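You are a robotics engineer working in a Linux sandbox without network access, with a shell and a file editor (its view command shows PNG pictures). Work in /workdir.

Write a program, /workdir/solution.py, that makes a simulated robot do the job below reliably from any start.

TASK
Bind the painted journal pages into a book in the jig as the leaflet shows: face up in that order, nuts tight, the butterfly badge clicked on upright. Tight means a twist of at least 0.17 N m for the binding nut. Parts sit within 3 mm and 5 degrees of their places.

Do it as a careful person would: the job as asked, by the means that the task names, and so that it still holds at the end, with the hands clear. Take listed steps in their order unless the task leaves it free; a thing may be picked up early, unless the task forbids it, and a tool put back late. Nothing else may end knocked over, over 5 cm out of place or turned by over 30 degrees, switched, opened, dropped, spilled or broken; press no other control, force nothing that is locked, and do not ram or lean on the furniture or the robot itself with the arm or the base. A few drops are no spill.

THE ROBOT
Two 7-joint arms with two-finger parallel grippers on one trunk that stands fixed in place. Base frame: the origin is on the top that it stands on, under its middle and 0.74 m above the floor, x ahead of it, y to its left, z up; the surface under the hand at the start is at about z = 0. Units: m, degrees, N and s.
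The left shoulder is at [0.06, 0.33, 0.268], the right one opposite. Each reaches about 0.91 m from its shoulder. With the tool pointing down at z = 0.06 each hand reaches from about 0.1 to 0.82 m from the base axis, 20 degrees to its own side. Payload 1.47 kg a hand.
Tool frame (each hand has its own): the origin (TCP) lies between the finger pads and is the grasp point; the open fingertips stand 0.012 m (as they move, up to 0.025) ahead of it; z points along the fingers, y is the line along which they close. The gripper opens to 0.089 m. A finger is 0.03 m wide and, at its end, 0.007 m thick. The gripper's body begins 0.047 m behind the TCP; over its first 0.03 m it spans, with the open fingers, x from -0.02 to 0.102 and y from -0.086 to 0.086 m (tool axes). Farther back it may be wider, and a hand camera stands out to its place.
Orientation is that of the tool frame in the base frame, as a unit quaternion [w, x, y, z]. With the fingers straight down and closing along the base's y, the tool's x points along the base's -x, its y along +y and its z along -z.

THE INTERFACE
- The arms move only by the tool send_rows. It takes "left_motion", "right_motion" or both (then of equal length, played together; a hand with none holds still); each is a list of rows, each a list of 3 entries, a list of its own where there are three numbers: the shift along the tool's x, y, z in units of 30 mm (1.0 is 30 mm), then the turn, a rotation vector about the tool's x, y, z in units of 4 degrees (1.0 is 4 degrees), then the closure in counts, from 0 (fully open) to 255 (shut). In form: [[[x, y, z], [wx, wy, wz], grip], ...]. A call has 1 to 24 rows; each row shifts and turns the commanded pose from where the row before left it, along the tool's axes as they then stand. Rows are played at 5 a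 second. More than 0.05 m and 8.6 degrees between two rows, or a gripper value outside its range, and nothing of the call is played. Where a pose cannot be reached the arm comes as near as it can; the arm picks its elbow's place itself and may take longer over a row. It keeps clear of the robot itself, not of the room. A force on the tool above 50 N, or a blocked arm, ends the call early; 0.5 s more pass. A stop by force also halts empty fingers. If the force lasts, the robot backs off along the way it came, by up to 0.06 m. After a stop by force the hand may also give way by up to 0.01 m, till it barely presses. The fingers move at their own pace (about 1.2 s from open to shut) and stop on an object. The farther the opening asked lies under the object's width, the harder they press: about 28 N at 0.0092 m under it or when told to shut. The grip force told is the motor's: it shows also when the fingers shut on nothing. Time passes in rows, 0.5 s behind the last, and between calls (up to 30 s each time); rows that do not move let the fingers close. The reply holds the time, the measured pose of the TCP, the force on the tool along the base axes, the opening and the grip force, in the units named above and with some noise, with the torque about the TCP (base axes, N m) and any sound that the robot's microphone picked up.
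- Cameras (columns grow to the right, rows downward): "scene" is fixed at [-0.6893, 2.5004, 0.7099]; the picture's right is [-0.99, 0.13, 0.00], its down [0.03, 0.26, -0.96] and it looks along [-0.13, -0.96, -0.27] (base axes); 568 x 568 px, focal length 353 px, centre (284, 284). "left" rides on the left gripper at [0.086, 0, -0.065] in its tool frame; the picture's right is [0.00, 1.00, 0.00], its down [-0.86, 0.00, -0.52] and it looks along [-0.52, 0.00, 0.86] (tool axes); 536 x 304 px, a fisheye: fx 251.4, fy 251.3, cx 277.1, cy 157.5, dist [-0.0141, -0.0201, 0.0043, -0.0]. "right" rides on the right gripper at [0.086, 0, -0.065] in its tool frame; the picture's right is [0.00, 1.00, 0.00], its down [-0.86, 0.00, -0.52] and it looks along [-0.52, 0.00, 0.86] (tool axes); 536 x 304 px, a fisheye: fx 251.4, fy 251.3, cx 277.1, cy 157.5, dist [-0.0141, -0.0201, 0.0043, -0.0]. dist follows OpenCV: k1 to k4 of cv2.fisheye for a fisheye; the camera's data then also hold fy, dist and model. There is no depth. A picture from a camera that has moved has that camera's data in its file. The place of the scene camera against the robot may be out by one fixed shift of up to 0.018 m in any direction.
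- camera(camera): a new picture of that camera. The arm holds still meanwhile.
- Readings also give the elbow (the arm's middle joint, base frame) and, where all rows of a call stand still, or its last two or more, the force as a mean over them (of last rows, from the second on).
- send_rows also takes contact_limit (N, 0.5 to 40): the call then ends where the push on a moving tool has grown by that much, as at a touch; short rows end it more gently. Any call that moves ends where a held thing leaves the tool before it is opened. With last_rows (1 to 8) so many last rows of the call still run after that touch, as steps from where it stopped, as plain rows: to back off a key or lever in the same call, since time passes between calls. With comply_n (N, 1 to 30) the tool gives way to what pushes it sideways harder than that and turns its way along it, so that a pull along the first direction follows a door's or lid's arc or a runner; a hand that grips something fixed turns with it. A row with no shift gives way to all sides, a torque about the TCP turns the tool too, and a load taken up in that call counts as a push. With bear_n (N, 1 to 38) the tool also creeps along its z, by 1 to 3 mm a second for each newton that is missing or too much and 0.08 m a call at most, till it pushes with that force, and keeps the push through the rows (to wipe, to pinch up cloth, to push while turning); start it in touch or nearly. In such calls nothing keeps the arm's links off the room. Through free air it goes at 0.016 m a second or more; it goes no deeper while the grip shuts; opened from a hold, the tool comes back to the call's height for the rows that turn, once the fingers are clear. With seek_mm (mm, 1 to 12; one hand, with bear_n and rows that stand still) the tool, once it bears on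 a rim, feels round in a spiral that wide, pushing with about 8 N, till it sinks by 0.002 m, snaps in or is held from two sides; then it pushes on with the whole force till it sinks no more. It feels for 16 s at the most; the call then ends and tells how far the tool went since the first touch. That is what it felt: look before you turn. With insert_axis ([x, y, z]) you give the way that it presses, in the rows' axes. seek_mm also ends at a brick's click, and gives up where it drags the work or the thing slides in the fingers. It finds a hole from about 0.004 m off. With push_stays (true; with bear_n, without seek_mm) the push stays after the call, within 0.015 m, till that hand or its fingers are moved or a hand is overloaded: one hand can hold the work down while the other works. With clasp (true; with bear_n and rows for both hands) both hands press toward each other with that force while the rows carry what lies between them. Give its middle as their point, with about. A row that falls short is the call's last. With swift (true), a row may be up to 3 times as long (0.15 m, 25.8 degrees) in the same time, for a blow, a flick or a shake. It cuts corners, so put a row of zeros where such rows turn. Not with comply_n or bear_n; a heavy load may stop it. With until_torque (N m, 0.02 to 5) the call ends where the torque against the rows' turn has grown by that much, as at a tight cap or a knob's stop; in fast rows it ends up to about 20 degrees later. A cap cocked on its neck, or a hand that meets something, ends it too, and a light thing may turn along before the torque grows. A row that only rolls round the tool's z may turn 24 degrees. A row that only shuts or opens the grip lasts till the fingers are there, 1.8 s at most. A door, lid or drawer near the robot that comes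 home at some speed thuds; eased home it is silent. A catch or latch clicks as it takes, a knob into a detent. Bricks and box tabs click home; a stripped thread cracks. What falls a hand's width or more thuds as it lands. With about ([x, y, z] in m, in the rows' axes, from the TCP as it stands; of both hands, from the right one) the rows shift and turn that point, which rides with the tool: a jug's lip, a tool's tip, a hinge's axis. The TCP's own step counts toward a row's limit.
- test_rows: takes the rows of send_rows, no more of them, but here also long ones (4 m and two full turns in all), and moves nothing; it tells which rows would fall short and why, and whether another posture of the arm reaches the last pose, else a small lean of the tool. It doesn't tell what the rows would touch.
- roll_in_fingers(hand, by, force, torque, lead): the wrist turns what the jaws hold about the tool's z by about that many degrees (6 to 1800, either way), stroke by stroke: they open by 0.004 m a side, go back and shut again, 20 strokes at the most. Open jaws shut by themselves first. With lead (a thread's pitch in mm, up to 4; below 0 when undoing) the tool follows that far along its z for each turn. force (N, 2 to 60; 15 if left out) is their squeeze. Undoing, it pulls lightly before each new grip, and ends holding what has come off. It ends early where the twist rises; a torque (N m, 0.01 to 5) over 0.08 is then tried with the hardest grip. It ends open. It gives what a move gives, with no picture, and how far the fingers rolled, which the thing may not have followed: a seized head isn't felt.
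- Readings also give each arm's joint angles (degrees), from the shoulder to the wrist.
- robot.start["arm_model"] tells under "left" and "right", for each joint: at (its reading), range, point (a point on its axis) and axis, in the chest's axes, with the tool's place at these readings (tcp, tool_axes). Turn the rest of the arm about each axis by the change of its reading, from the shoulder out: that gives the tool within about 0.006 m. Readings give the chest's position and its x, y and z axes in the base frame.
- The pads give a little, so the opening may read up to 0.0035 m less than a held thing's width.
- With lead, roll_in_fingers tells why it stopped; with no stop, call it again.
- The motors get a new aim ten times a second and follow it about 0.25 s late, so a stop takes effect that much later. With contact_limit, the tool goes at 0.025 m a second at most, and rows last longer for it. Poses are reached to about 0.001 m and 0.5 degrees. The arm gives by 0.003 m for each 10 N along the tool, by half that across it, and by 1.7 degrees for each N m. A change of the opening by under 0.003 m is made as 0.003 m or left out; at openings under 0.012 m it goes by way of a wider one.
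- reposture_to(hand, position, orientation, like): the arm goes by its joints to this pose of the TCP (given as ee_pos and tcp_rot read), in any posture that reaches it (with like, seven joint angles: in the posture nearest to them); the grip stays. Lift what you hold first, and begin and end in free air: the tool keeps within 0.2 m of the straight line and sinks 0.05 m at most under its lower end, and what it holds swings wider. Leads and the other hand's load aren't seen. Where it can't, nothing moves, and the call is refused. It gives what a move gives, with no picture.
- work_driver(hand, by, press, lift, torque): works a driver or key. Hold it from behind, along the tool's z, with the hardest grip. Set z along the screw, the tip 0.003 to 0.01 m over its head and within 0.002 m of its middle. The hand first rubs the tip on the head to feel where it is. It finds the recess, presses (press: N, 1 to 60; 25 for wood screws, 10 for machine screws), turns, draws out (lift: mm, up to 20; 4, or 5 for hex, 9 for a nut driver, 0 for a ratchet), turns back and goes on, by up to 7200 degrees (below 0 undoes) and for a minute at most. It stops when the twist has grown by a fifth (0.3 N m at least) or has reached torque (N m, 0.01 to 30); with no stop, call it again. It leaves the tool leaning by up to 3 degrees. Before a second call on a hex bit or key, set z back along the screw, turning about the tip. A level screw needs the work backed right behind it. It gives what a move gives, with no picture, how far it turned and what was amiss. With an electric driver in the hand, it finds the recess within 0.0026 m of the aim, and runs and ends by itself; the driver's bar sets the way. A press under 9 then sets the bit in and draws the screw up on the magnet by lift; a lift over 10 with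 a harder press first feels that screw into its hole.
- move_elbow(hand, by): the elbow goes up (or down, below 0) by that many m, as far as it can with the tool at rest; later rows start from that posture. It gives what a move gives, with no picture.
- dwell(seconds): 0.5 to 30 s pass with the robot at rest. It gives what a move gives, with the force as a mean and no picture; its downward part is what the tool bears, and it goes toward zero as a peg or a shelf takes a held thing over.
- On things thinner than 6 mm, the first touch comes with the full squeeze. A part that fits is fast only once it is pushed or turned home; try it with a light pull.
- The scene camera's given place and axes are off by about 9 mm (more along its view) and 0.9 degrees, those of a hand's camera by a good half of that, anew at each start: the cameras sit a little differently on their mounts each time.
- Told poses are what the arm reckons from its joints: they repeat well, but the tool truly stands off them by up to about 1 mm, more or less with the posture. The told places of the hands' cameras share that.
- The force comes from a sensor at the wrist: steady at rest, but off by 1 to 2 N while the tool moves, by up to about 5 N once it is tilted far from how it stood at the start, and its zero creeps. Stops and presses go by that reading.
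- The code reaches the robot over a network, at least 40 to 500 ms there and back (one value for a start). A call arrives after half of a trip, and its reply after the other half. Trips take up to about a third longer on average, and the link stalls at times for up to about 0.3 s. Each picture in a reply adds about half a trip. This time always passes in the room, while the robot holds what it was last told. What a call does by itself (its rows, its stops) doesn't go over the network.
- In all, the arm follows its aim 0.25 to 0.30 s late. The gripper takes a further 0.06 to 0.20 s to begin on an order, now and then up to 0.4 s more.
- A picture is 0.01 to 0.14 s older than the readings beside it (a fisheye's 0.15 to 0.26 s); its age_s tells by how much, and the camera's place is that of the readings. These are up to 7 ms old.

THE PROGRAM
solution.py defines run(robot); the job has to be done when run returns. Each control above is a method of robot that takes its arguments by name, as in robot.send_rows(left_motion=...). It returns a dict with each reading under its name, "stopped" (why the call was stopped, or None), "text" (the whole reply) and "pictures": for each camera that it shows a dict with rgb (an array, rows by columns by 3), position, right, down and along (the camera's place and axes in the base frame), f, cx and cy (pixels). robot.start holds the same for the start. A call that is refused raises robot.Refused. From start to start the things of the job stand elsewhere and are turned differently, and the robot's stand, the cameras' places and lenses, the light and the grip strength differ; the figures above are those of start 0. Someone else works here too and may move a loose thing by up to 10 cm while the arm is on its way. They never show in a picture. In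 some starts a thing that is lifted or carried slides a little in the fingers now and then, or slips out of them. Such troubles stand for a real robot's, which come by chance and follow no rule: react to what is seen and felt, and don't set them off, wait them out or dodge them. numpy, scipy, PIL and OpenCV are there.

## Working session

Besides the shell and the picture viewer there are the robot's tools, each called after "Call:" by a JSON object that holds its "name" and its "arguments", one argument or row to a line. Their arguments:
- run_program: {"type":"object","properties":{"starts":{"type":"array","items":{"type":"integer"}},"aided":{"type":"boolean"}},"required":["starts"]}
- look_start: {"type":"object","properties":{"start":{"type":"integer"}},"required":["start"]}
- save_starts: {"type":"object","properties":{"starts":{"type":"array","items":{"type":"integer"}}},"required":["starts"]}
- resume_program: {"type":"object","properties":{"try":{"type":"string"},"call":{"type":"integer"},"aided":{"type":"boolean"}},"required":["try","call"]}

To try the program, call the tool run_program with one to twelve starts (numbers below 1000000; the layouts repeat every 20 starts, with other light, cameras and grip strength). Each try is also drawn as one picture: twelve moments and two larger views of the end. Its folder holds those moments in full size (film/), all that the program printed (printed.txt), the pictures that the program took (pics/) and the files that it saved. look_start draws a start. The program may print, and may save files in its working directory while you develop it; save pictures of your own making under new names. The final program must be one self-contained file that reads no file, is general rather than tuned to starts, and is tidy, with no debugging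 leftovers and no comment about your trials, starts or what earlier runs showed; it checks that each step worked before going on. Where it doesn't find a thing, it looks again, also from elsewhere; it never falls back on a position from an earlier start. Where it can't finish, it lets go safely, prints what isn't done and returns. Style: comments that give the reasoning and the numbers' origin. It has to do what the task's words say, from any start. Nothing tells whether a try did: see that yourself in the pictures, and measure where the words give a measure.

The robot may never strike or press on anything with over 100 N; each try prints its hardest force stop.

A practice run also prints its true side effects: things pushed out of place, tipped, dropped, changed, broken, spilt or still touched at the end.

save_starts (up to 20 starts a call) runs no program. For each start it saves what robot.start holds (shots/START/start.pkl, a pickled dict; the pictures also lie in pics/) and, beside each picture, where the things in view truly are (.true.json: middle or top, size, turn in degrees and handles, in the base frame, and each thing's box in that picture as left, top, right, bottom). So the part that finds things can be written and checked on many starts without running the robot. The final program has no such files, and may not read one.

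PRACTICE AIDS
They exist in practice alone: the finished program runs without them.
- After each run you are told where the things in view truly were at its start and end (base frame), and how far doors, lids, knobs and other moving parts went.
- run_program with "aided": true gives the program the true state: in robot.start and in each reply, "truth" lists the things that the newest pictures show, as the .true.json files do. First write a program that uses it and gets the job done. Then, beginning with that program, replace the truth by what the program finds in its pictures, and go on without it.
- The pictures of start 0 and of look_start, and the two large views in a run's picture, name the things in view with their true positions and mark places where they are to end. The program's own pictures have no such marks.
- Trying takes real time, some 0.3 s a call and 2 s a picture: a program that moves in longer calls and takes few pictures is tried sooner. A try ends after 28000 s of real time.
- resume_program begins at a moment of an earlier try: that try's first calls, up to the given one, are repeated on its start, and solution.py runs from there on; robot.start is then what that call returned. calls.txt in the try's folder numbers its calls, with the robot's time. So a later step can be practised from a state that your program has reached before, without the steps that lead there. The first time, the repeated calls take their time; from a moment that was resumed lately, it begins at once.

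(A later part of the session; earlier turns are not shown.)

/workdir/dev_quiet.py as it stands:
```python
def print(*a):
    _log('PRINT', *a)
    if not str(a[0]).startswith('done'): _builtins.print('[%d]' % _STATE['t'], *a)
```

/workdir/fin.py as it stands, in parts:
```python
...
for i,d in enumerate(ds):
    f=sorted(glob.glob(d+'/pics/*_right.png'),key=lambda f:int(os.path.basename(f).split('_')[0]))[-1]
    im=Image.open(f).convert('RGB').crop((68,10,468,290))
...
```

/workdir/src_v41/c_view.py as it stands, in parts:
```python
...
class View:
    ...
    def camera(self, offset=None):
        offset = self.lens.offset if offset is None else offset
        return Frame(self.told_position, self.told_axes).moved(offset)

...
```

View /workdir/view/b1019.png

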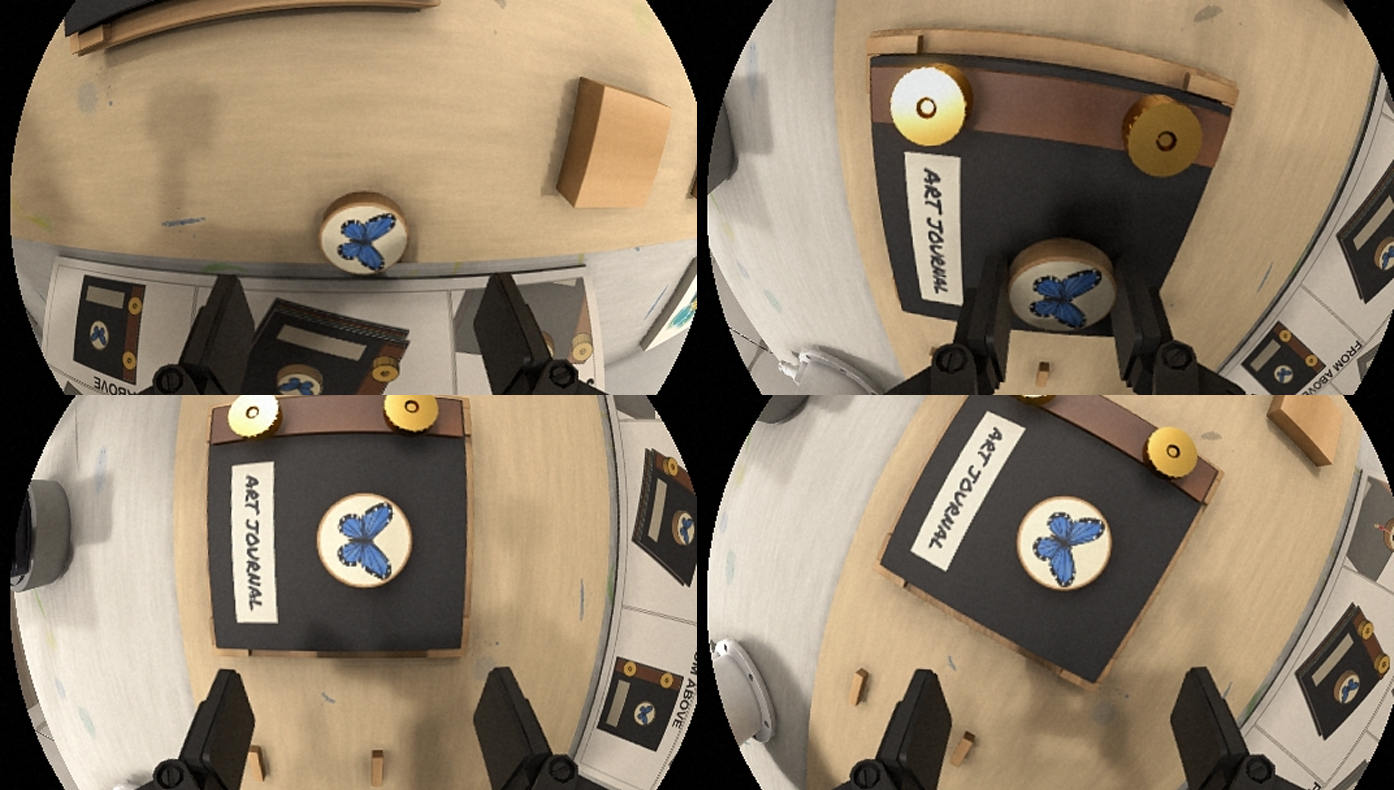

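```bash
cd /workdir && cp solution.py solution_v46.py && cmp solution.py runs/046_start1019/solution.py && rm -rf src_v46 && cp -r src src_v46; sed -n 1700,2205p solution.py
```

```text
    def check_hold(self):
        arm, part, _ = self.held
        if not arm.holds(*grip_width(part.name)):
            raise Trouble(f"the {arm.hand} hand does not hold the {part.name}")

    # Sheets
    def ways_to_book(self, part, solids):
        """(cost, way to take it, way back, whole path) for a sheet held well and by its fore edge."""
        ways = []
        for cost, way, _, _ in clear_ways(part, 0, SCOOPS, solids):
            low = sheet_over(self.book[self.right], way.grip, 0.048)
            release = letting_go(low, way.grip.carried_by(low), SHEETS[part.name][0], self.bench.book_top())
            if hand_clearance([low, *release], solids).min() > ROOM:
                ways.append((cost, way, way, [*way.corners(), *self.waypoints(part, way.grip), low, release[-1]]))
        return ways[:80]

    def ways_to_rest(self, part, solids):
        """The same for laying a sheet on a rest from which it can go to the book; for that, any edge will do."""
        homes = [home for home in self.bench.free_homes(part) if self.ways_to_book(home, solids)]
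        ways = []
        for quarter in range(4):
            takings = clear_ways(part, quarter, SCOOPS + TIGHT_SCOOPS, solids)[:30]
            for (cost, way, scoop, hold), home in product(takings, homes):
                back = sheet_way(home, quarter, (*SCOOPS[2][:3], *scoop[3:]), *hold)
                if hand_clearance(back.poses(), solids).min() > ROOM:
                    path = [*way.corners(), *back.corners()[::-1], station(back.above)]
                    ways.append((cost + np.linalg.norm(back.under.p - way.under.p), way, back, path))
        return ways

    def waypoints(self, part, grip):
        """Poses that bring a sheet, above all parts, to where it waits for the left camera.

        No finger gets under a sheet that has slipped out and lies flat on the bare board. So the way
        leads over the strip's end or the white page and on beside the jig, where an edge would stay up.
        """
        book = self.book[self.right]
        side = np.clip(book.local(part.frame.p)[1], -0.2, 0.2)
        return [sheet_over(book, grip, 0.11).shifted(book.R @ [x, y, 0]) for x, y in ((0.07, side), (0.05, -0.05))]

    def take_sheet(self, arm, part, to_book):
        """Lift a sheet by its faces; returns whether the arm has a way to."""
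        arm.other.park()
        ways = (self.ways_to_book if to_book else self.ways_to_rest)(part, self.bench.solids(without=part))
        index = arm.begin([item[3] for item in ways], [item[0] for item in ways] + self.variety(len(ways)))
        if index is None:
            return False
        _, way, self.way_back, _ = ways[index]
        self.check_still_there(arm, part)
        arm.move(way.above, way.before)
        if not arm.feel(way.under, step=0.005) and np.linalg.norm(arm.aim.p - way.under.p) > 0.003:
            arm.move(way.before)
            raise Trouble(f"the finger met something on its way under the {part.name}")
        arm.play(way.arc)   # in three quick rows: tipped slowly, the sheet hops forward on its rest
        arm.set_opening(0)
        if not arm.holds(*grip_width(part.name)):
            self.withdraw(arm, way)
            raise Trouble(f"the jaws did not shut on the {part.name} alone")
        self.held, self.bound_for_book = (arm, part, way.grip), to_book
        arm.move(way.lifted, step=0.02)
        return True

    def withdraw(self, arm, way):
        arm.set_opening(way.under.opening)
        arm.move(*way.poses()[::-1], step=0.007)

    def return_sheet(self):
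        """Lay the held sheet down, by the reverse of the way that it would be taken from there."""
        (arm, part, _), way = self.held, self.way_back
        height = max(arm.aim.p[2], way.lifted.p[2])
        arm.play(arm.line([arm.aim.raised_to(height), way.lifted.raised_to(height)], 0.03))
        arm.feel(way.arc[-1].opened(0), step=0.005)
        self.held, part.frame = None, way.sheet
        self.withdraw(arm, way)

    def fetch_sheet(self, name):
        for other in filter(self.bench.in_the_way, list(self.bench.loose)) if self.failures < 2 else []:
            if self.examine(other) and self.bench.in_the_way(other):
                self.bring_into_the_open(other)
        part = self.locate(name)
        with suppress(OutOfReach):   # it is then taken where it lies
            for _ in range(2):
                slide = self.bench.slide_to_rest(part)
                if slide:
                    self.press(slide[0], strokes=slide[1:], arms=self.arms_for(part), awkward=self.failures > 2)
                    part.frame = level(part.frame.p + slide[1], slide[0][2], part.frame.yaw)
                    part = self.locate(name)
        if self.take_sheet(self.right, part, to_book=True):
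            return
        if not any(self.take_sheet(arm, part, to_book=False) for arm in (self.left, self.right)):
            raise Trouble(f"there is no way to get a finger under the {name}")
        self.return_sheet()
        if not (self.examine(part) and self.take_sheet(self.right, part, to_book=True)):
            raise Trouble(f"the {name} did not come to lie on a rest")

    def see_held_sheet(self, search):
        """Correct the grip by what the left camera shows of the sheet."""
        arm, part, grip = self.held
        view, tool = self.left.picture(), arm.measured()
        guess, outline = grip.carried_by(tool), outline_of(part.name)
        starts = [guess]
        if search:
            half = np.full(2, SHEETS[part.name][0])
            found = find_rectangles(view, guess, half, np.full(2, 0.03), np.arange(-12, 13, 1.5), 0.001, 0.2)
            starts += [frame for _, frame in found if spine_shows(view, frame, part.name)][:4]
        spread = np.array([0.003, 0.003, 0.003, 0.02, 0.02, 0.03])
        frame, share, _ = best_fit([view], outline, starts, spread, (6, 3, 2, 1.5))
        if share < 0.4 or not spine_shows(view, frame, part.name):
            raise Trouble(f"the left camera does not make out the {part.name} in the hand")
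        self.held = arm, part, frame.in_hand(tool)
        return frame

    def thread_sheet(self):
        """Bring the held sheet's holes over the posts and lower it onto them, all by sight.

        The sheet gives in the pinch, so the wrist cannot feel whether the posts have gone in.
        """
        arm, part, grip = self.held
        book = self.lookout[2]
        arm.move(*self.waypoints(part, grip))
        self.check_hold()
        part.frame = grip.carried_by(arm.aim)   # the left arm is to keep clear of it
        self.go_to_lookout()
        if self.failures % 2:   # a miss may have shifted the back cover, which has 1 mm of play in the jig
            book = fit_posts([self.left.picture()], book) or book
        arm.move(sheet_over(book, grip, POST_TOP + 0.018))
        self.see_held_sheet(search=True)
        holes = np.array([[-HOLE_ALONG, HOLE_ACROSS], [HOLE_ALONG, HOLE_ACROSS]])
        for allowed in np.linspace(0.0006, 0.001, 6):   # the holes have 1 mm to spare
            arm.settle(sheet_over(book, self.held[2], POST_TOP + 0.007))
            miss = self.see_held_sheet(search=False).point(holes) - book.point(holes)
            if np.linalg.norm(miss[:, :2], axis=1).max() < allowed:
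                break
        else:
            raise Trouble(f"the holes of the {part.name} do not come to rest over the posts")
        grip, over = self.held[2], arm.aim
        arm.feel(over.shifted(-0.011 * Z), step=0.002)
        if self.see_held_sheet(search=False).point(holes)[:, 2].max() > POST_TOP - 0.001:
            self.held = arm, part, grip
            arm.move(over.shifted(0.01 * Z))
            raise Trouble(f"the {part.name} did not go onto the posts")
        arm.feel(over.shifted(-0.019 * Z), step=0.002)

    def release_sheet(self):
        arm, part, grip = self.held
        book, (half, thick) = self.lookout[2], SHEETS[part.name]
        sheet, floor = grip.carried_by(arm.aim), self.bench.book_top()
        opened, dipped, back = letting_go(arm.aim, sheet, half, floor)
        self.held = None
        self.bench.loose.remove(part)
        self.bench.bound.append(Part(part.name, level(book.p, floor + thick, book.yaw)))
        arm.set_opening(opened.opening)
        arm.feel(dipped, step=0.002)
        arm.feel(back, step=0.005)
        arm.play([arm.aim.shifted(turn(Z, sheet.yaw) @ [0, -0.01, 0.015])])
        arm.lift_to(0.15)

    def bind_sheet(self, name):
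        if self.bench.bound[-1].name != name:
            if not self.held:
                self.fetch_sheet(name)
            self.thread_sheet()
            self.release_sheet()
        place = self.bench.bound[-1].frame
        self.go_to_lookout()
        view = self.left.picture()
        frame, share, _ = fit([view], outline_of(name), place, np.array([0.002, 0.002, 0.003, 0.03, 0.03, 0.02]))
        if share < 0.4 or np.linalg.norm(frame.p - place.p) > 0.003 or not spine_shows(view, frame, name):
            self.press(place.point([0, HOLE_ACROSS - 0.005]), strokes=JIGGLE)
            self.right.park()
            raise Trouble(f"the {name} does not lie flat on the posts")

    def press(self, spot, force=7, strokes=(), yaws=range(0, 360, 45), arms=None, awkward=False):
        """Press straight down on a spot with shut fingertips, as a rule the right ones; returns the height felt.

        Pressing more lightly, the tips then go through the strokes. They grip better than wood does,
        and so they drag a part along.
        """
        touches = [Pose(spot + tip_reach(0) * Z, turn(Z, yaw) @ DOWN) for yaw in yaws]
        paths = [[touch.shifted(0.04 * Z), touch, *map(touch.shifted, strokes)] for touch in touches]
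        for arm in arms or [self.right]:
            arm.other.park()
            index = arm.begin(paths, awkward=awkward)
            if index is not None:
                break
        else:
            raise OutOfReach("no hand can be brought to where it is to press")
        arm.set_opening(0)
        arm.move(touches[index].shifted(0.02 * Z))
        arm.feel(touches[index].shifted(0.008 * Z), step=0.005)
        arm.bear_till_at_rest(force)
        if len(strokes):
            arm.play(arm.line(list(map(arm.aim.shifted, strokes)), 0.002), bear_n=5)
            arm.resync()
            arm.bear_till_at_rest(force)
        height = arm.measured().p[2] - tip_reach(0)
        arm.rise(0.04)
        return height

    # Small parts
    def small_ways(self, part, places, awkward):
        """Paths (over the part, at it, lifted, over a place, at it) that keep the hand clear, with costs.

        With awkward, the hand may also lean and take the part off its middle.
        """
        solids, walls = self.bench.solids(without=part), self.bench.walls_round(part)
        ways, width = [], SMALL_PARTS[part.name][0]
        yaws, leans, offsets = np.arange(0, 360, 30) + self.bench.jig.yaw, (0,), [[(0, 0)]]
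        if awkward:
            leans, offsets = range(-50, 51, 10), [list(product(np.arange(-0.016, 0.017, 0.002), (0, 0.0024, -0.003)))]
        if part.name == STRIP:   # where it is taken along its length matters to the arm, not to the hand
            yaws = np.array([0, 180]) + part.frame.yaw
            offsets = [[(aside, 0)] for aside in [0, -0.02, 0.02] + [-0.045, 0.045] * awkward]
        elif part.tilt() > 1:   # the jaws then have to close along its level diameter
            yaws = np.array([90, 270]) + heading(part.frame.R[:, 1])
        for yaw, lean, choices in product(yaws, leans, offsets):
            grasps = []
            for aside, higher in choices:
                grasp = grasp_from_above(part, yaw, lean, aside, higher)
                if grasp is None:
                    continue
                poses = [grasp.shifted(0.012 * k * Z) for k in range(4)] + [grasp.opened(width)]
                if hand_clearance(poses, solids).min() > 0.0008:
                    gap = min(hand_clearance(poses, walls).min(), 0.008)
                    grasps.append((abs(lean) / 60 + 15 * abs(aside) + 70 * max(higher, 0) - 50 * gap, grasp))
            if not grasps:
                continue
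            cost, grasp = min(grasps, key=lambda item: item[0])
            ends = [part.frame.in_hand(grasp).tool_for(place) for place in places]
            gaps = hand_clearance([end.opened(grasp.opening) for end in ends], solids)
            # Little turning is best, and a nut that is let go aslant may skid.
            costs = [0.05 * np.linalg.norm(rotation_vector(grasp.R.T @ end.R)) + Part(part.name, place).tilt() / 200
                     for end, place in zip(ends, places)]
            for i in [i for i in np.argsort(costs) if gaps[i] > 0.0008][:3]:
                ways.append((cost + costs[i], [grasp.shifted(0.036 * Z), grasp, grasp.raised_to(CARRY_HEIGHT).opened(0),
                                               ends[i].raised_to(CARRY_HEIGHT), ends[i]]))
        return ways

    def carry(self, arm, part, places, awkward=False):
        """Take a small part from above and bring it over one of the places; returns that, or None with no way."""
        arm.other.park()
        ways = self.small_ways(part, places, awkward)
        index = arm.begin([path for _, path in ways], [cost for cost, _ in ways] + self.variety(len(ways)), awkward)
        if index is None:
            return None
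        above, grasp, _, over, end = ways[index][1]
        self.check_still_there(arm, part)
        arm.move(above, grasp.shifted(0.015 * Z))
        if not arm.feel(grasp) and np.linalg.norm(arm.aim.p - grasp.p) > 0.003:
            raise Trouble(f"the fingers met something on their way down to the {part.name}")
        arm.set_opening(0)
        self.held = arm, part, part.frame.in_hand(arm.aim)
        if not arm.holds(*grip_width(part.name)):
            self.let_go()
            raise Trouble(f"the jaws did not shut on the {part.name} as it was seen")
        arm.lift_to(CARRY_HEIGHT, step=0.015)
        arm.move(over, step=0.025)
        self.check_hold()
        return part.frame.in_hand(grasp).carried_by(end)

    def see_held_part(self):
        """Correct the grip by what the hand's own camera shows: a part may slide or turn between the pads."""
        arm, part, grip = self.held
        view, tool, outline = arm.picture(), arm.measured(), outline_of(part.name)
        self.check_hold()
        centred = Frame(grip.p * [1, 0, 1], grip.R)   # the jaws centre it along their closing line
        starts = [Frame(centred.p + [dx, 0, dz], centred.R).carried_by(tool)
                  for dx, dz in product((0, -0.003, 0.003), repeat=2)]
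        spread = np.array([0.003, 0.003, 0.002, 0.03, 0.03, 0.02])
        frame, share, _ = best_fit([view], outline, starts, spread, (5, 3, 2))
        if share < 0.3:
            raise Trouble(f"the {arm.hand} camera does not make out the {part.name} in the hand")
        self.held = arm, part, frame.in_hand(tool)
        return view

    def let_go(self):
        """Open round the held small part, which stands on something, and rise from it."""
        arm, part, grip = self.held
        part.frame, self.held = grip.carried_by(arm.aim), None
        arm.set_opening(SMALL_PARTS[part.name][0] + 0.012)
        arm.rise(0.04)

    def set_down(self, place):
        arm, _, grip = self.held
        low = grip.tool_for(place)
        arm.move(low.raised_to(max(arm.aim.p[2], CARRY_HEIGHT)), low.shifted(0.012 * Z))
        arm.feel(low.shifted(-0.003 * Z), step=0.002)
        self.let_go()

    def bring_into_the_open(self, part):
        """Lay a part that no plumb hand can take to the book flat on the open board.

        A nut that is let go at up to 40 degrees falls flat; only beyond 65 would it stay on its rim.
        """
        spot, on_edge = self.bench.free_place(part.frame.p), part.name == STRIP and abs(part.frame.R[2, 1]) > 0.7
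        if part.name == STRIP:   # the hand cannot take out a slant across its width
            turns = [turn(X, np.degrees(np.arcsin(part.frame.R[2, 1])))]
        else:
            turns = [turn(Y, tilt) for tilt in ((0, 20, 40, 140, 160, 180) if part.tilt() > 1 else (0,))]
        places = [self.bench.resting(part.name, spot, turn(Z, yaw) @ R) for yaw in range(0, 360, 90) for R in turns]
        for arm in [] if on_edge else self.arms_for(part):
            place = self.carry(arm, part, places, awkward=True)
            if place:
                return self.set_down(place)
        if part.name != STRIP:
            raise Trouble(f"neither hand can take the {part.name} where it lies")
        self.drag_strip(part)

    def drag_strip(self, part):
        """Draw the strip away from what it lies against; if it stands on edge, that topples it."""
        way, yaws = self.bench.way_out(part), part.frame.yaw + np.array([0, 180])
        top = part.middle() + extent(STRIP, part.frame.R[2]) * Z
        # The tips are 13 mm thick, so they still bear on it if they are set off by half of that.
        spots = [top + aside * way for aside in (0, 0.003, 0.006)]
        touches = [Pose(spot + tip_reach(0) * Z, turn(Z, yaws[0]) @ DOWN) for spot in spots]
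        gaps = hand_clearance(touches, self.bench.walls_round(part))
        self.press(spots[np.argmax(np.minimum(gaps, 0.002))], strokes=[0.03 * way], yaws=yaws, arms=self.arms_for(part))
        part.frame = level(part.frame.p + 0.03 * way, part.frame.p[2], part.frame.yaw)

    def fetch(self, name, local, top, yaws):
        """Bring a small part over its place in the book; returns the arm and that place."""
        part = self.locate(name)
        for moves in range(4):
            # Where the direct way keeps failing, it may be too tight.
            if part.tilt() < 1 and (moves or self.failures % 3 != 2):
                for arm in self.arms_for(part):
                    place = self.carry(arm, part, [self.in_book(arm, local, top, yaw) for yaw in yaws])
                    if place:
                        return arm, place
            self.bring_into_the_open(part)
            if not self.examine(part):
                break
        raise Trouble(f"the {name} cannot be taken to the book")

    def in_book(self, arm, local, top, yaw=0):
        book = self.book[arm]
        return level(book.point(local), top, book.yaw + yaw)

    def seen_in_book(self, name, local, top):
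        """The part of that name if a look from above shows it at that place in the book; else None."""
        self.left.park()
        place, reach = self.in_book(self.right, local, top), np.full(2, 0.008)
        view = self.right.look_at(place.p, 0.17 if name == STRIP else 0.14)
        if view is None:
            raise Trouble("the right camera cannot be brought over the book")
        # A post fills a nut's hole now, so it is told by its rim alone.
        if name == STRIP:
            found = find_strips(view, place, reach, (-3, 0, 3), 0.001)
        else:
            found = find_discs(view, place, NUT_RADIUS, reach, 0.6) if name == NUT else find_badges(view, place, reach)
        if not found:
            return None
        frame = fit([view], outline_of(name), max(found, key=lambda item: item[0])[1], flat_spread(0.002, 1))[0]
        if np.linalg.norm(frame.p - place.p) > 0.005:   # a part that sits a little high seems shifted
            return None
        self.bench.loose = [part for part in self.bench.loose
                            if part.name != name or np.linalg.norm((part.frame.p - place.p)[:2]) > 0.02]
        return butterfly_heading(view, frame) if name == BADGE else frame

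    def put_in_book(self, name, local, top, put):
        """Have a small part lie at its place, by calling put unless a former attempt has left it there."""
        frame = self.seen_in_book(name, local, top) if self.failures else None
        if frame is None:
            put(local, top)
            frame = self.seen_in_book(name, local, top)
        if frame is None:
            raise Trouble(f"the {name} does not sit at its place in the book")
        return frame

    def put_strip(self, local, top):
        arm, place = self.fetch(STRIP, local, top, (0, 180))
        hover = POST_TOP + STRIP_THICK + 0.004
        # From beside the posts one picture shows both them and the strip, so the camera's errors cancel.
        arm.move(self.held[2].tool_for(level(place.p - 0.03 * self.book[arm].R[:, 1], hover, place.yaw)))
        posts = fit_posts([self.see_held_part()], self.book[arm]) or self.book[arm]
        yaw = posts.yaw + 180 * round((place.yaw - posts.yaw) / 180)
        arm.settle(self.held[2].tool_for(level(posts.point(local), hover, yaw)))
        self.check_hold()
        low = arm.aim.shifted((top + 0.001 - hover) * Z)
        if not arm.feel(low, step=0.0015) and arm.aim.p[2] > low.p[2] + 0.003:
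            arm.bear(5, seek_mm=3)
        if arm.measured().p[2] > low.p[2] + 0.004:
            raise Trouble("the spine strip did not go onto the posts")
        self.let_go()

    def bind_strip(self):
        top = self.bench.book_top() + STRIP_THICK
        self.put_in_book(STRIP, [0, HOLE_ACROSS], top, self.put_strip)
        place = self.in_book(self.right, [0, HOLE_ACROSS], top)
        if all(self.press(place.p, strokes=strokes) > top + 0.002 for strokes in ((), JIGGLE)):
            raise Trouble(f"the {STRIP} does not lie flat")
        self.bench.bound.append(Part(STRIP, place))

    def put_round(self, name, yaws, local, top):
        """Set a nut on its post or the badge on its stud, which it sinks onto by 3 or 4 mm."""
        arm, place = self.fetch(name, local, top, yaws)
        arm.move(self.held[2].tool_for(place).shifted(0.012 * Z))
        self.see_held_part()
        arm.settle(arm.aim.shifted(place.p + 0.007 * Z - self.held[2].carried_by(arm.aim).p))
        self.check_hold()
        arm.bear(6, seek_mm=4)
        self.check_hold()
        self.let_go()

    def grasp_in_book(self, part, swings):
        """Put the right hand's open fingers round a part in the book, with room to turn it by those angles."""
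        arm = self.right
        grasps = [grasp_from_above(part, yaw) for yaw in range(0, 360, 45)]
        paths = [[grasp.shifted(0.04 * Z), grasp, *[grasp.turned(turn(Z, swing), grasp.p) for swing in swings]]
                 for grasp in grasps]
        index = arm.begin(paths)
        if index is None:
            raise Trouble(f"the right hand cannot be brought over the {part.name}")
        arm.move(paths[index][0], grasps[index].shifted(0.015 * Z))
        if not arm.feel(grasps[index]):
            raise Trouble(f"the fingers met something on their way down to the {part.name}")

    def bind_nut(self, post):
        arm, home = self.right, self.bench.book_top() + STRIP_THICK + NUT_HEIGHT
        nut = self.put_in_book(NUT, post, home + THREAD_TRAVEL, partial(self.put_round, NUT, range(0, 360, 90)))
        # A former attempt may have run the nut part of the way down.
        top = self.press(nut.p) if self.failures else nut.p[2]
        self.grasp_in_book(Part(NUT, self.in_book(arm, post, top)), (75, -75))
        for _ in range(5):   # a call makes nearly three turns
            reply = arm.call("roll_in_fingers", hand=arm.hand, by=1800, force=15, torque=TIGHT,
                             lead=1000 * THREAD_PITCH)
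            arm.aim = arm.measured()
            if reply["stopped"]:
                break
        arm.rise(0.04)
        if "rose to the torque" not in (reply["stopped"] or ""):
            raise Trouble(f"the nut did not get tight: {reply['stopped']}")
        if self.press(self.in_book(arm, post, home).p) > home + 0.002:
            raise Trouble("the nut is not down on the strip")
        self.bench.bound.append(Part(NUT, self.in_book(arm, post, home)))

    def bind_badge(self):
        arm, home = self.right, self.bench.book_top() + BADGE_HEIGHT
        badge = self.put_in_book(BADGE, STUD, home, partial(self.put_round, BADGE, (0,)))
        askew = wrap(self.book[arm].yaw - badge.yaw)
        if abs(askew) > 1.5:
            self.grasp_in_book(Part(BADGE, badge), (askew,))
            arm.set_opening(0)
            self.held = arm, Part(BADGE, badge), badge.in_hand(arm.aim)
            arm.move(arm.aim.turned(turn(Z, askew), arm.aim.p))
            self.let_go()
        # Pushed by the jaws, the badge would slide between them before it clicks at about 18 N.
        self.press(badge.p, force=25)
        if not self.readings["clicked"]:
            raise Trouble("the badge did not click")
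        badge = self.seen_in_book(BADGE, STUD, home)
        if badge is None or abs(wrap(self.book[arm].yaw - badge.yaw)) > 4:
            raise Trouble("the badge does not sit upright on its stud")

    # Running the steps
    def make_safe(self):
        """After a mishap: bring the hands up into free air, and put down what cannot go on to the book."""
        for arm in (self.left, self.right):
            arm.lift_to(CARRY_HEIGHT, step=0.015)
        if not self.held:
            return
        arm, part, grip = self.held
        arm.call("dwell", seconds=1.5)   # empty fingers are shut by then
        now = grip.carried_by(arm.measured())
        if arm.read("grip_width") < 0.001:
            self.held, part.frame = None, level(now.p, part.frame.p[2], now.yaw)   # it is to be sought below the hand
        elif part.name not in SHEETS:
            self.set_down(self.bench.resting(part.name, self.bench.free_place(now.p), now.R))
        elif not (self.bound_for_book and arm.holds(*grip_width(part.name))) or self.failures % 3 == 0:
            arm.other.park()
            self.return_sheet()   # where threading keeps failing, a new grip may help

    def attempt(self, step):
        for self.failures in range(TRIES):
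            try:
                if self.failures:
                    self.make_safe()
                step()
                return True
            except Trouble as trouble:
                print(f"  {trouble}")
        return False

    def steps(self):
        yield "find the jig and the parts", self.find_everything
        for name in list(SHEETS)[1:]:
            yield f"lay the {name} on the posts", partial(self.bind_sheet, name)
        yield "lay the spine strip on the posts", self.bind_strip
        yield "tighten the far nut", partial(self.bind_nut, [HOLE_ALONG, HOLE_ACROSS])
        yield "tighten the near nut", partial(self.bind_nut, [-HOLE_ALONG, HOLE_ACROSS])
        yield "click the badge on", self.bind_badge


def run(robot):
    binder = Binder(robot)
    steps = list(binder.steps())
    while steps and binder.attempt(steps[0][1]):
        print(f"done: {steps.pop(0)[0]}")
    if steps:
        print("NOT done: " + "; ".join(text for text, _ in steps))
    try:
        binder.bound_for_book = False
        binder.make_safe()
        binder.right.park()
        binder.left.park()
    except Trouble as trouble:
        print(trouble)
```

```bash
cd /workdir && cat mos.py; for s in 1013 1015 1018 1019 1023; do echo == $s; grep -n -i "stop\|left the\|thud\|sound" runs/046_start$s/calls.txt | cut -c1-200 | head; done; head -5 runs/046_start1013/calls.txt
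```

```text
import sys,glob,os
from PIL import Image, ImageDraw
items=sys.argv[1:]
W,H=536,304; C=3
M=Image.new('RGB',(W*C,H*((len(items)+C-1)//C)))
for i,it in enumerate(items):
    r,s,n=it.split(':')
    f=glob.glob(f'runs/{int(r):03d}_start{s}/pics/{int(n):03d}_*.png')[0]
    im=Image.open(f).convert('RGB')
    ImageDraw.Draw(im).text((3,3),it,fill=(255,255,0))
    M.paste(im,(W*(i%C),H*(i//C)))
M.save('view/out.png')
== 1013
== 1015
== 1018
== 1019
== 1023
1 3.2 s reposture_to
2 3.4 s test_rows
3 4.4 s send_rows
4 5.9 s reposture_to
5 6.1 s test_rows
```

```bash
cd /workdir && cat > solution.py <<'E'
def run(robot):
    for reply in (robot.start, robot.camera(camera="right"), robot.camera(camera="left")):
        print("--")
        for thing in reply.get("truth", []):
            print(thing)
E
for s in 1013 1015 1018 1019 1023; do echo == $s; ls runs/046_start$s/pics | grep png | sed 's/_left.png/L/;s/_right.png/R/;s/_scene.png/S/' | tr '\n' ' '; echo; done
```

```text
== 1013
000L 000R 000S 009L 015L 021L 027L 037R 043R 049R 055R 061R 065R 068R 072R 083L 086L 090L 093L 101L 111R 118R 132L 135L 142L 148L 155L 158L 167L 179R 186R 199L 203L 210L 213L 216L 219L 228L 240R 246R 260L 266L 269L 278L 289R 296R 309L 312L 318L 321L 330L 341R 348R 361L 367L 373L 379L 383L 391L 402R 409R 417R 432R 450R 456R 462R 476R 482R 488R 494R 501R 509R 522R 562R 568R 574R 588R 594R 600R 608R 623R 662R 668R 677R 689R 717R 
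== 1015
000L 000R 000S 009L 015L 021L 027L 036R 042R 048R 054R 060R 064R 067R 071R 082L 085L 089L 092L 100L 110R 117R 131L 137L 144L 147L 156L 169R 175R 189L 192L 203L 206L 209L 212L 221L 233R 239R 253L 256L 262L 265L 274L 285R 292R 305L 311L 314L 323L 334R 341R 353L 359L 362L 370L 382R 388R 404R 410R 416R 423R 431R 443R 462L 472L 489L 495L 504L 519R 550R 556R 562R 570R 585R 615R 621R 629R 640R 668R 
== 1018
000L 000R 000S 010L 016L 022L 028L 038R 044R 050R 056R 062R 066R 070R 073R 085L 088L 092L 096L 104L 114R 121R 135L 141L 148L 154L 158L 167L 179R 186R 199L 202L 206L 214L 226R 233R 246L 249L 252L 261L 273R 279R 292L 295L 299L 307L 319R 325R 338L 344L 351L 354L 362L 374R 380R 389R 402R 420R 427R 435R 450R 480R 486R 492R 506R 512R 518R 524R 531R 547R 553R 562R 573R 613R 620R 633R 639R 645R 651R 660R 671R 688R 
== 1019
000L 000R 000S 009L 015L 021L 027L 037R 043R 049R 055R 061R 065R 068R 072R 083L 086L 090L 093L 101L 111R 118R 132L 135L 141L 145L 154L 166R 172R 186L 192L 195L 204L 216R 223R 236L 242L 248L 258L 261L 266L 272L 275L 284L 295R 302R 315L 318L 321L 329L 341R 347R 361R 368R 375R 386L 389L 396L 400L 403L 411L 423R 429R 438R 452R 470R 480R 496R 503R 510R 516R 522R 528R 542R 548R 555R 571R 577R 586R 598R 641L 647L 653L 669L 675L 684L 699R 728R 734R 742R 756R 774R 
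== 1023
000L 000R 000S 009L 015L 021L 027L 036R 042R 048R 054R 060R 063R 067R 070R 081L 084L 088L 091L 099L 109R 116R 130L 135L 139L 147L 160R 166R 180L 186L 192L 197L 201L 207L 214L 224L 227L 234L 237L 246L 258R 264R 277L 281L 288L 294L 297L 300L 309L 320R 327R 340L 343L 346L 354L 366R 372R 385L 388L 394L 397L 406L 417R 424R 432R 448R 468L 478L 494L 501L 509L 524R 557L 566L 583L 589L 597L 612R 641R 647R 656R 667R 684R 
```

Call:
{"name": "resume_program", "arguments": {
  "try": "046_start1019",
  "call": 718,
  "aided": true
}}

```text
start 1019: the program ran to its end; ended at 1380 s after 2 calls; force stops 0; side effects: none; picture: runs/047_start1019/film.png
truly, at the start (base frame, m): red painted page middle [0.253, -0.355, 0.03], turned -86.0 degrees; yellow butterfly page middle [0.409, 0.315, 0.03], turned -93.0 degrees; teal painted page middle [0.253, 0.315, 0.03], turned -88.0 degrees; white intention page middle [0.409, 0.16, 0.03], turned -95.0 degrees; front cover middle [0.409, -0.355, 0.033], turned -87.0 degrees; spine strip middle [0.266, -0.19, 0.022], turned -90.0 degrees; binding nut middle [0.107, 0.02, 0.006], turned -160.0 degrees; binding nut middle [0.167, 0.354, 0.011], turned -143.0 degrees; butterfly badge middle [0.462, 0.031, 0.015], turned -9.0 degrees; back cover middle [0.286, -0.02, 0.044], turned -90.0 degrees; binding leaflet middle [0.598, -0.02, 0.133], turned -90.0 degrees; binding board middle [0.331, -0.02, 0.018], turned -90.0 degrees; small blue canvas middle [0.591, -0.53, 0.009], turned -86.0 degrees
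truly, at the end (base frame, m): red painted page middle [0.286, -0.019, 0.033], turned -90.0 degrees; yellow butterfly page middle [0.286, -0.019, 0.036], turned -90.0 degrees; white intention page middle [0.286, -0.019, 0.041], turned -90.0 degrees; front cover middle [0.287, -0.019, 0.045], turned -90.0 degrees; spine strip middle [0.287, 0.034, 0.047], turned -90.0 degrees; binding nut middle [0.322, 0.033, 0.055], turned -160.0 degrees; binding nut middle [0.25, 0.033, 0.055], turned -156.0 degrees; butterfly badge middle [0.302, -0.029, 0.05], turned -91.0 degrees; back cover middle [0.286, -0.019, 0.044], turned -90.0 degrees; binding board middle [0.331, -0.02, 0.018], turned -90.0 degrees; binding leaflet middle [0.598, -0.02, 0.133], turned -90.0 degrees; yellow brush cloth middle [0.311, 0.527, 0.021], its own corners [[0.232, 0.443, 0.004], [0.315, 0.508, 0.001], [0.359, 0.613, 0.001], [0.201, 0.515, 0.001]], 23% lying open; watercolour board middle [0.431, -0.02, -0.244], turned -90.0 degrees; small green canvas middle [0.591, 0.47, 0.009], turned -176.0 degrees
': 'small green canvas', 'centre': [0.591, 0.47, 0.009], 'size': [0.15, 0.15, 0.017], 'yaw': -176.0, 'tilt': 0, 'foot_top_z': [0.0, 0.017]}
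--
{'name': 'red painted page', 'centre': [0.286, -0.019, 0.033], 'size': [0.125, 0.125, 0.002], 'yaw': -90.0, 'tilt': 0, 'foot_top_z': [0.032, 0.034]}
{'name': 'yellow butterfly page', 'centre': [0.286, -0.019, 0.036], 'size': [0.125, 0.125, 0.002], 'yaw': -90.0, 'tilt': 0, 'foot_top_z': [0.034, 0.037]}
{'name': 'teal painted page', 'centre': [0.287, -0.019, 0.038], 'size': [0.125, 0.125, 0.002], 'yaw': -90.0, 'tilt': 0, 'foot_top_z': [0.037, 0.039]}
{'name': 'white intention page', 'centre': [0.286, -0.019, 0.041], 'size': [0.125, 0.125, 0.002], 'yaw': -90.0, 'tilt': 0, 'foot_top_z': [0.039, 0.042]}
{'name': 'front cover', 'centre': [0.287, -0.019, 0.045], 'size': [0.131, 0.131, 0.007], 'yaw': -90.0, 'tilt': 0, 'foot_top_z': [0.042, 0.049]}
{'name': 'spine strip', 'centre': [0.287, 0.034, 0.047], 'size': [0.02, 0.125, 0.005], 'yaw': -90.0, 'tilt': 0, 'foot_top_z': [0.045, 0.05]}
{'name': 'binding nut', 'centre': [0.322, 0.033, 0.055], 'size': [0.024, 0.024, 0.011], 'yaw': -160.0, 'tilt': 0, 'foot_top_z': [0.05, 0.061]}
{'name': 'binding nut', 'centre': [0.25, 0.033, 0.055], 'size': [0.024, 0.024, 0.011], 'yaw': -156.0, 'tilt': 0, 'foot_top_z': [0.05, 0.061]}
{'name': 'butterfly badge', 'centre': [0.302, -0.029, 0.05], 'size': [0.042, 0.042, 0.011], 'yaw': -91.0, 'tilt': 0, 'foot_top_z': [0.045, 0.056]}
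{'name': 'back cover', 'centre': [0.286, -0.019, 0.044], 'size': [0.131, 0.131, 0.031], 'yaw': -90.0, 'tilt': 0, 'foot_top_z': [0.029, 0.06]}
{'name': 'binding board', 'centre': [0.331, -0.02, 0.018], 'size': [0.83, 0.31, 0.035], 'yaw': -90.0, 'tilt': 0, 'foot_top_z': [0.0, 0.035]}
{'name': 'binding leaflet', 'centre': [0.598, -0.02, 0.133], 'size': [0.42, 0.193, 0.265], 'yaw': -90.0, 'tilt': 0, 'foot_top_z': [0.0, 0.265]}
{'name': 'yellow brush cloth', 'centre': [0.311, 0.527, 0.021], 'corners': [[0.234, 0.574, 0.016], [0.232, 0.443, 0.004], [0.395, 0.482, 0.017], [0.372, 0.62, 0.013]], 'top_z': 0.061, 'own_corners': [[0.232, 0.443, 0.004], [0.315, 0.508, 0.001], [0.359, 0.613, 0.001], [0.201, 0.515, 0.001]], 'lies_open': 0.23}
{'name': 'watercolour board', 'centre': [0.431, -0.02, -0.244], 'size': [0.8, 0.31, 0.021], 'yaw': -90.0, 'tilt': 0, 'foot_top_z': [-0.255, -0.234]}
{'name': 'small green canvas', 'centre': [0.591, 0.47, 0.009], 'size': [0.15, 0.15, 0.017], 'yaw': -176.0, 'tilt': 0, 'foot_top_z': [0.0, 0.017]}
```

```bash
cd /workdir && cp solution_v46.py solution.py && cmp solution.py runs/046_start1019/solution.py && echo restored
```

```text
restored
```

```bash
cd /workdir && python3 mos.py 46:1013:476 46:1013:482 46:1013:494 46:1013:501 46:1013:568 46:1013:574 46:1013:588 46:1013:594 46:1013:600 46:1018:486 46:1018:492 46:1018:506 46:1018:518 46:1018:524 46:1018:620 && cp view/out.png view/m1.png && python3 mos.py 46:1015:137 46:1015:144 46:1015:147 46:1015:189 46:1015:192 46:1015:203 46:1019:236 46:1019:242 46:1019:248 46:1019:258 46:1019:261 46:1019:266 46:1023:186 46:1023:207 46:1023:224 && cp view/out.png view/m2.png
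```

```text
(no output)
```

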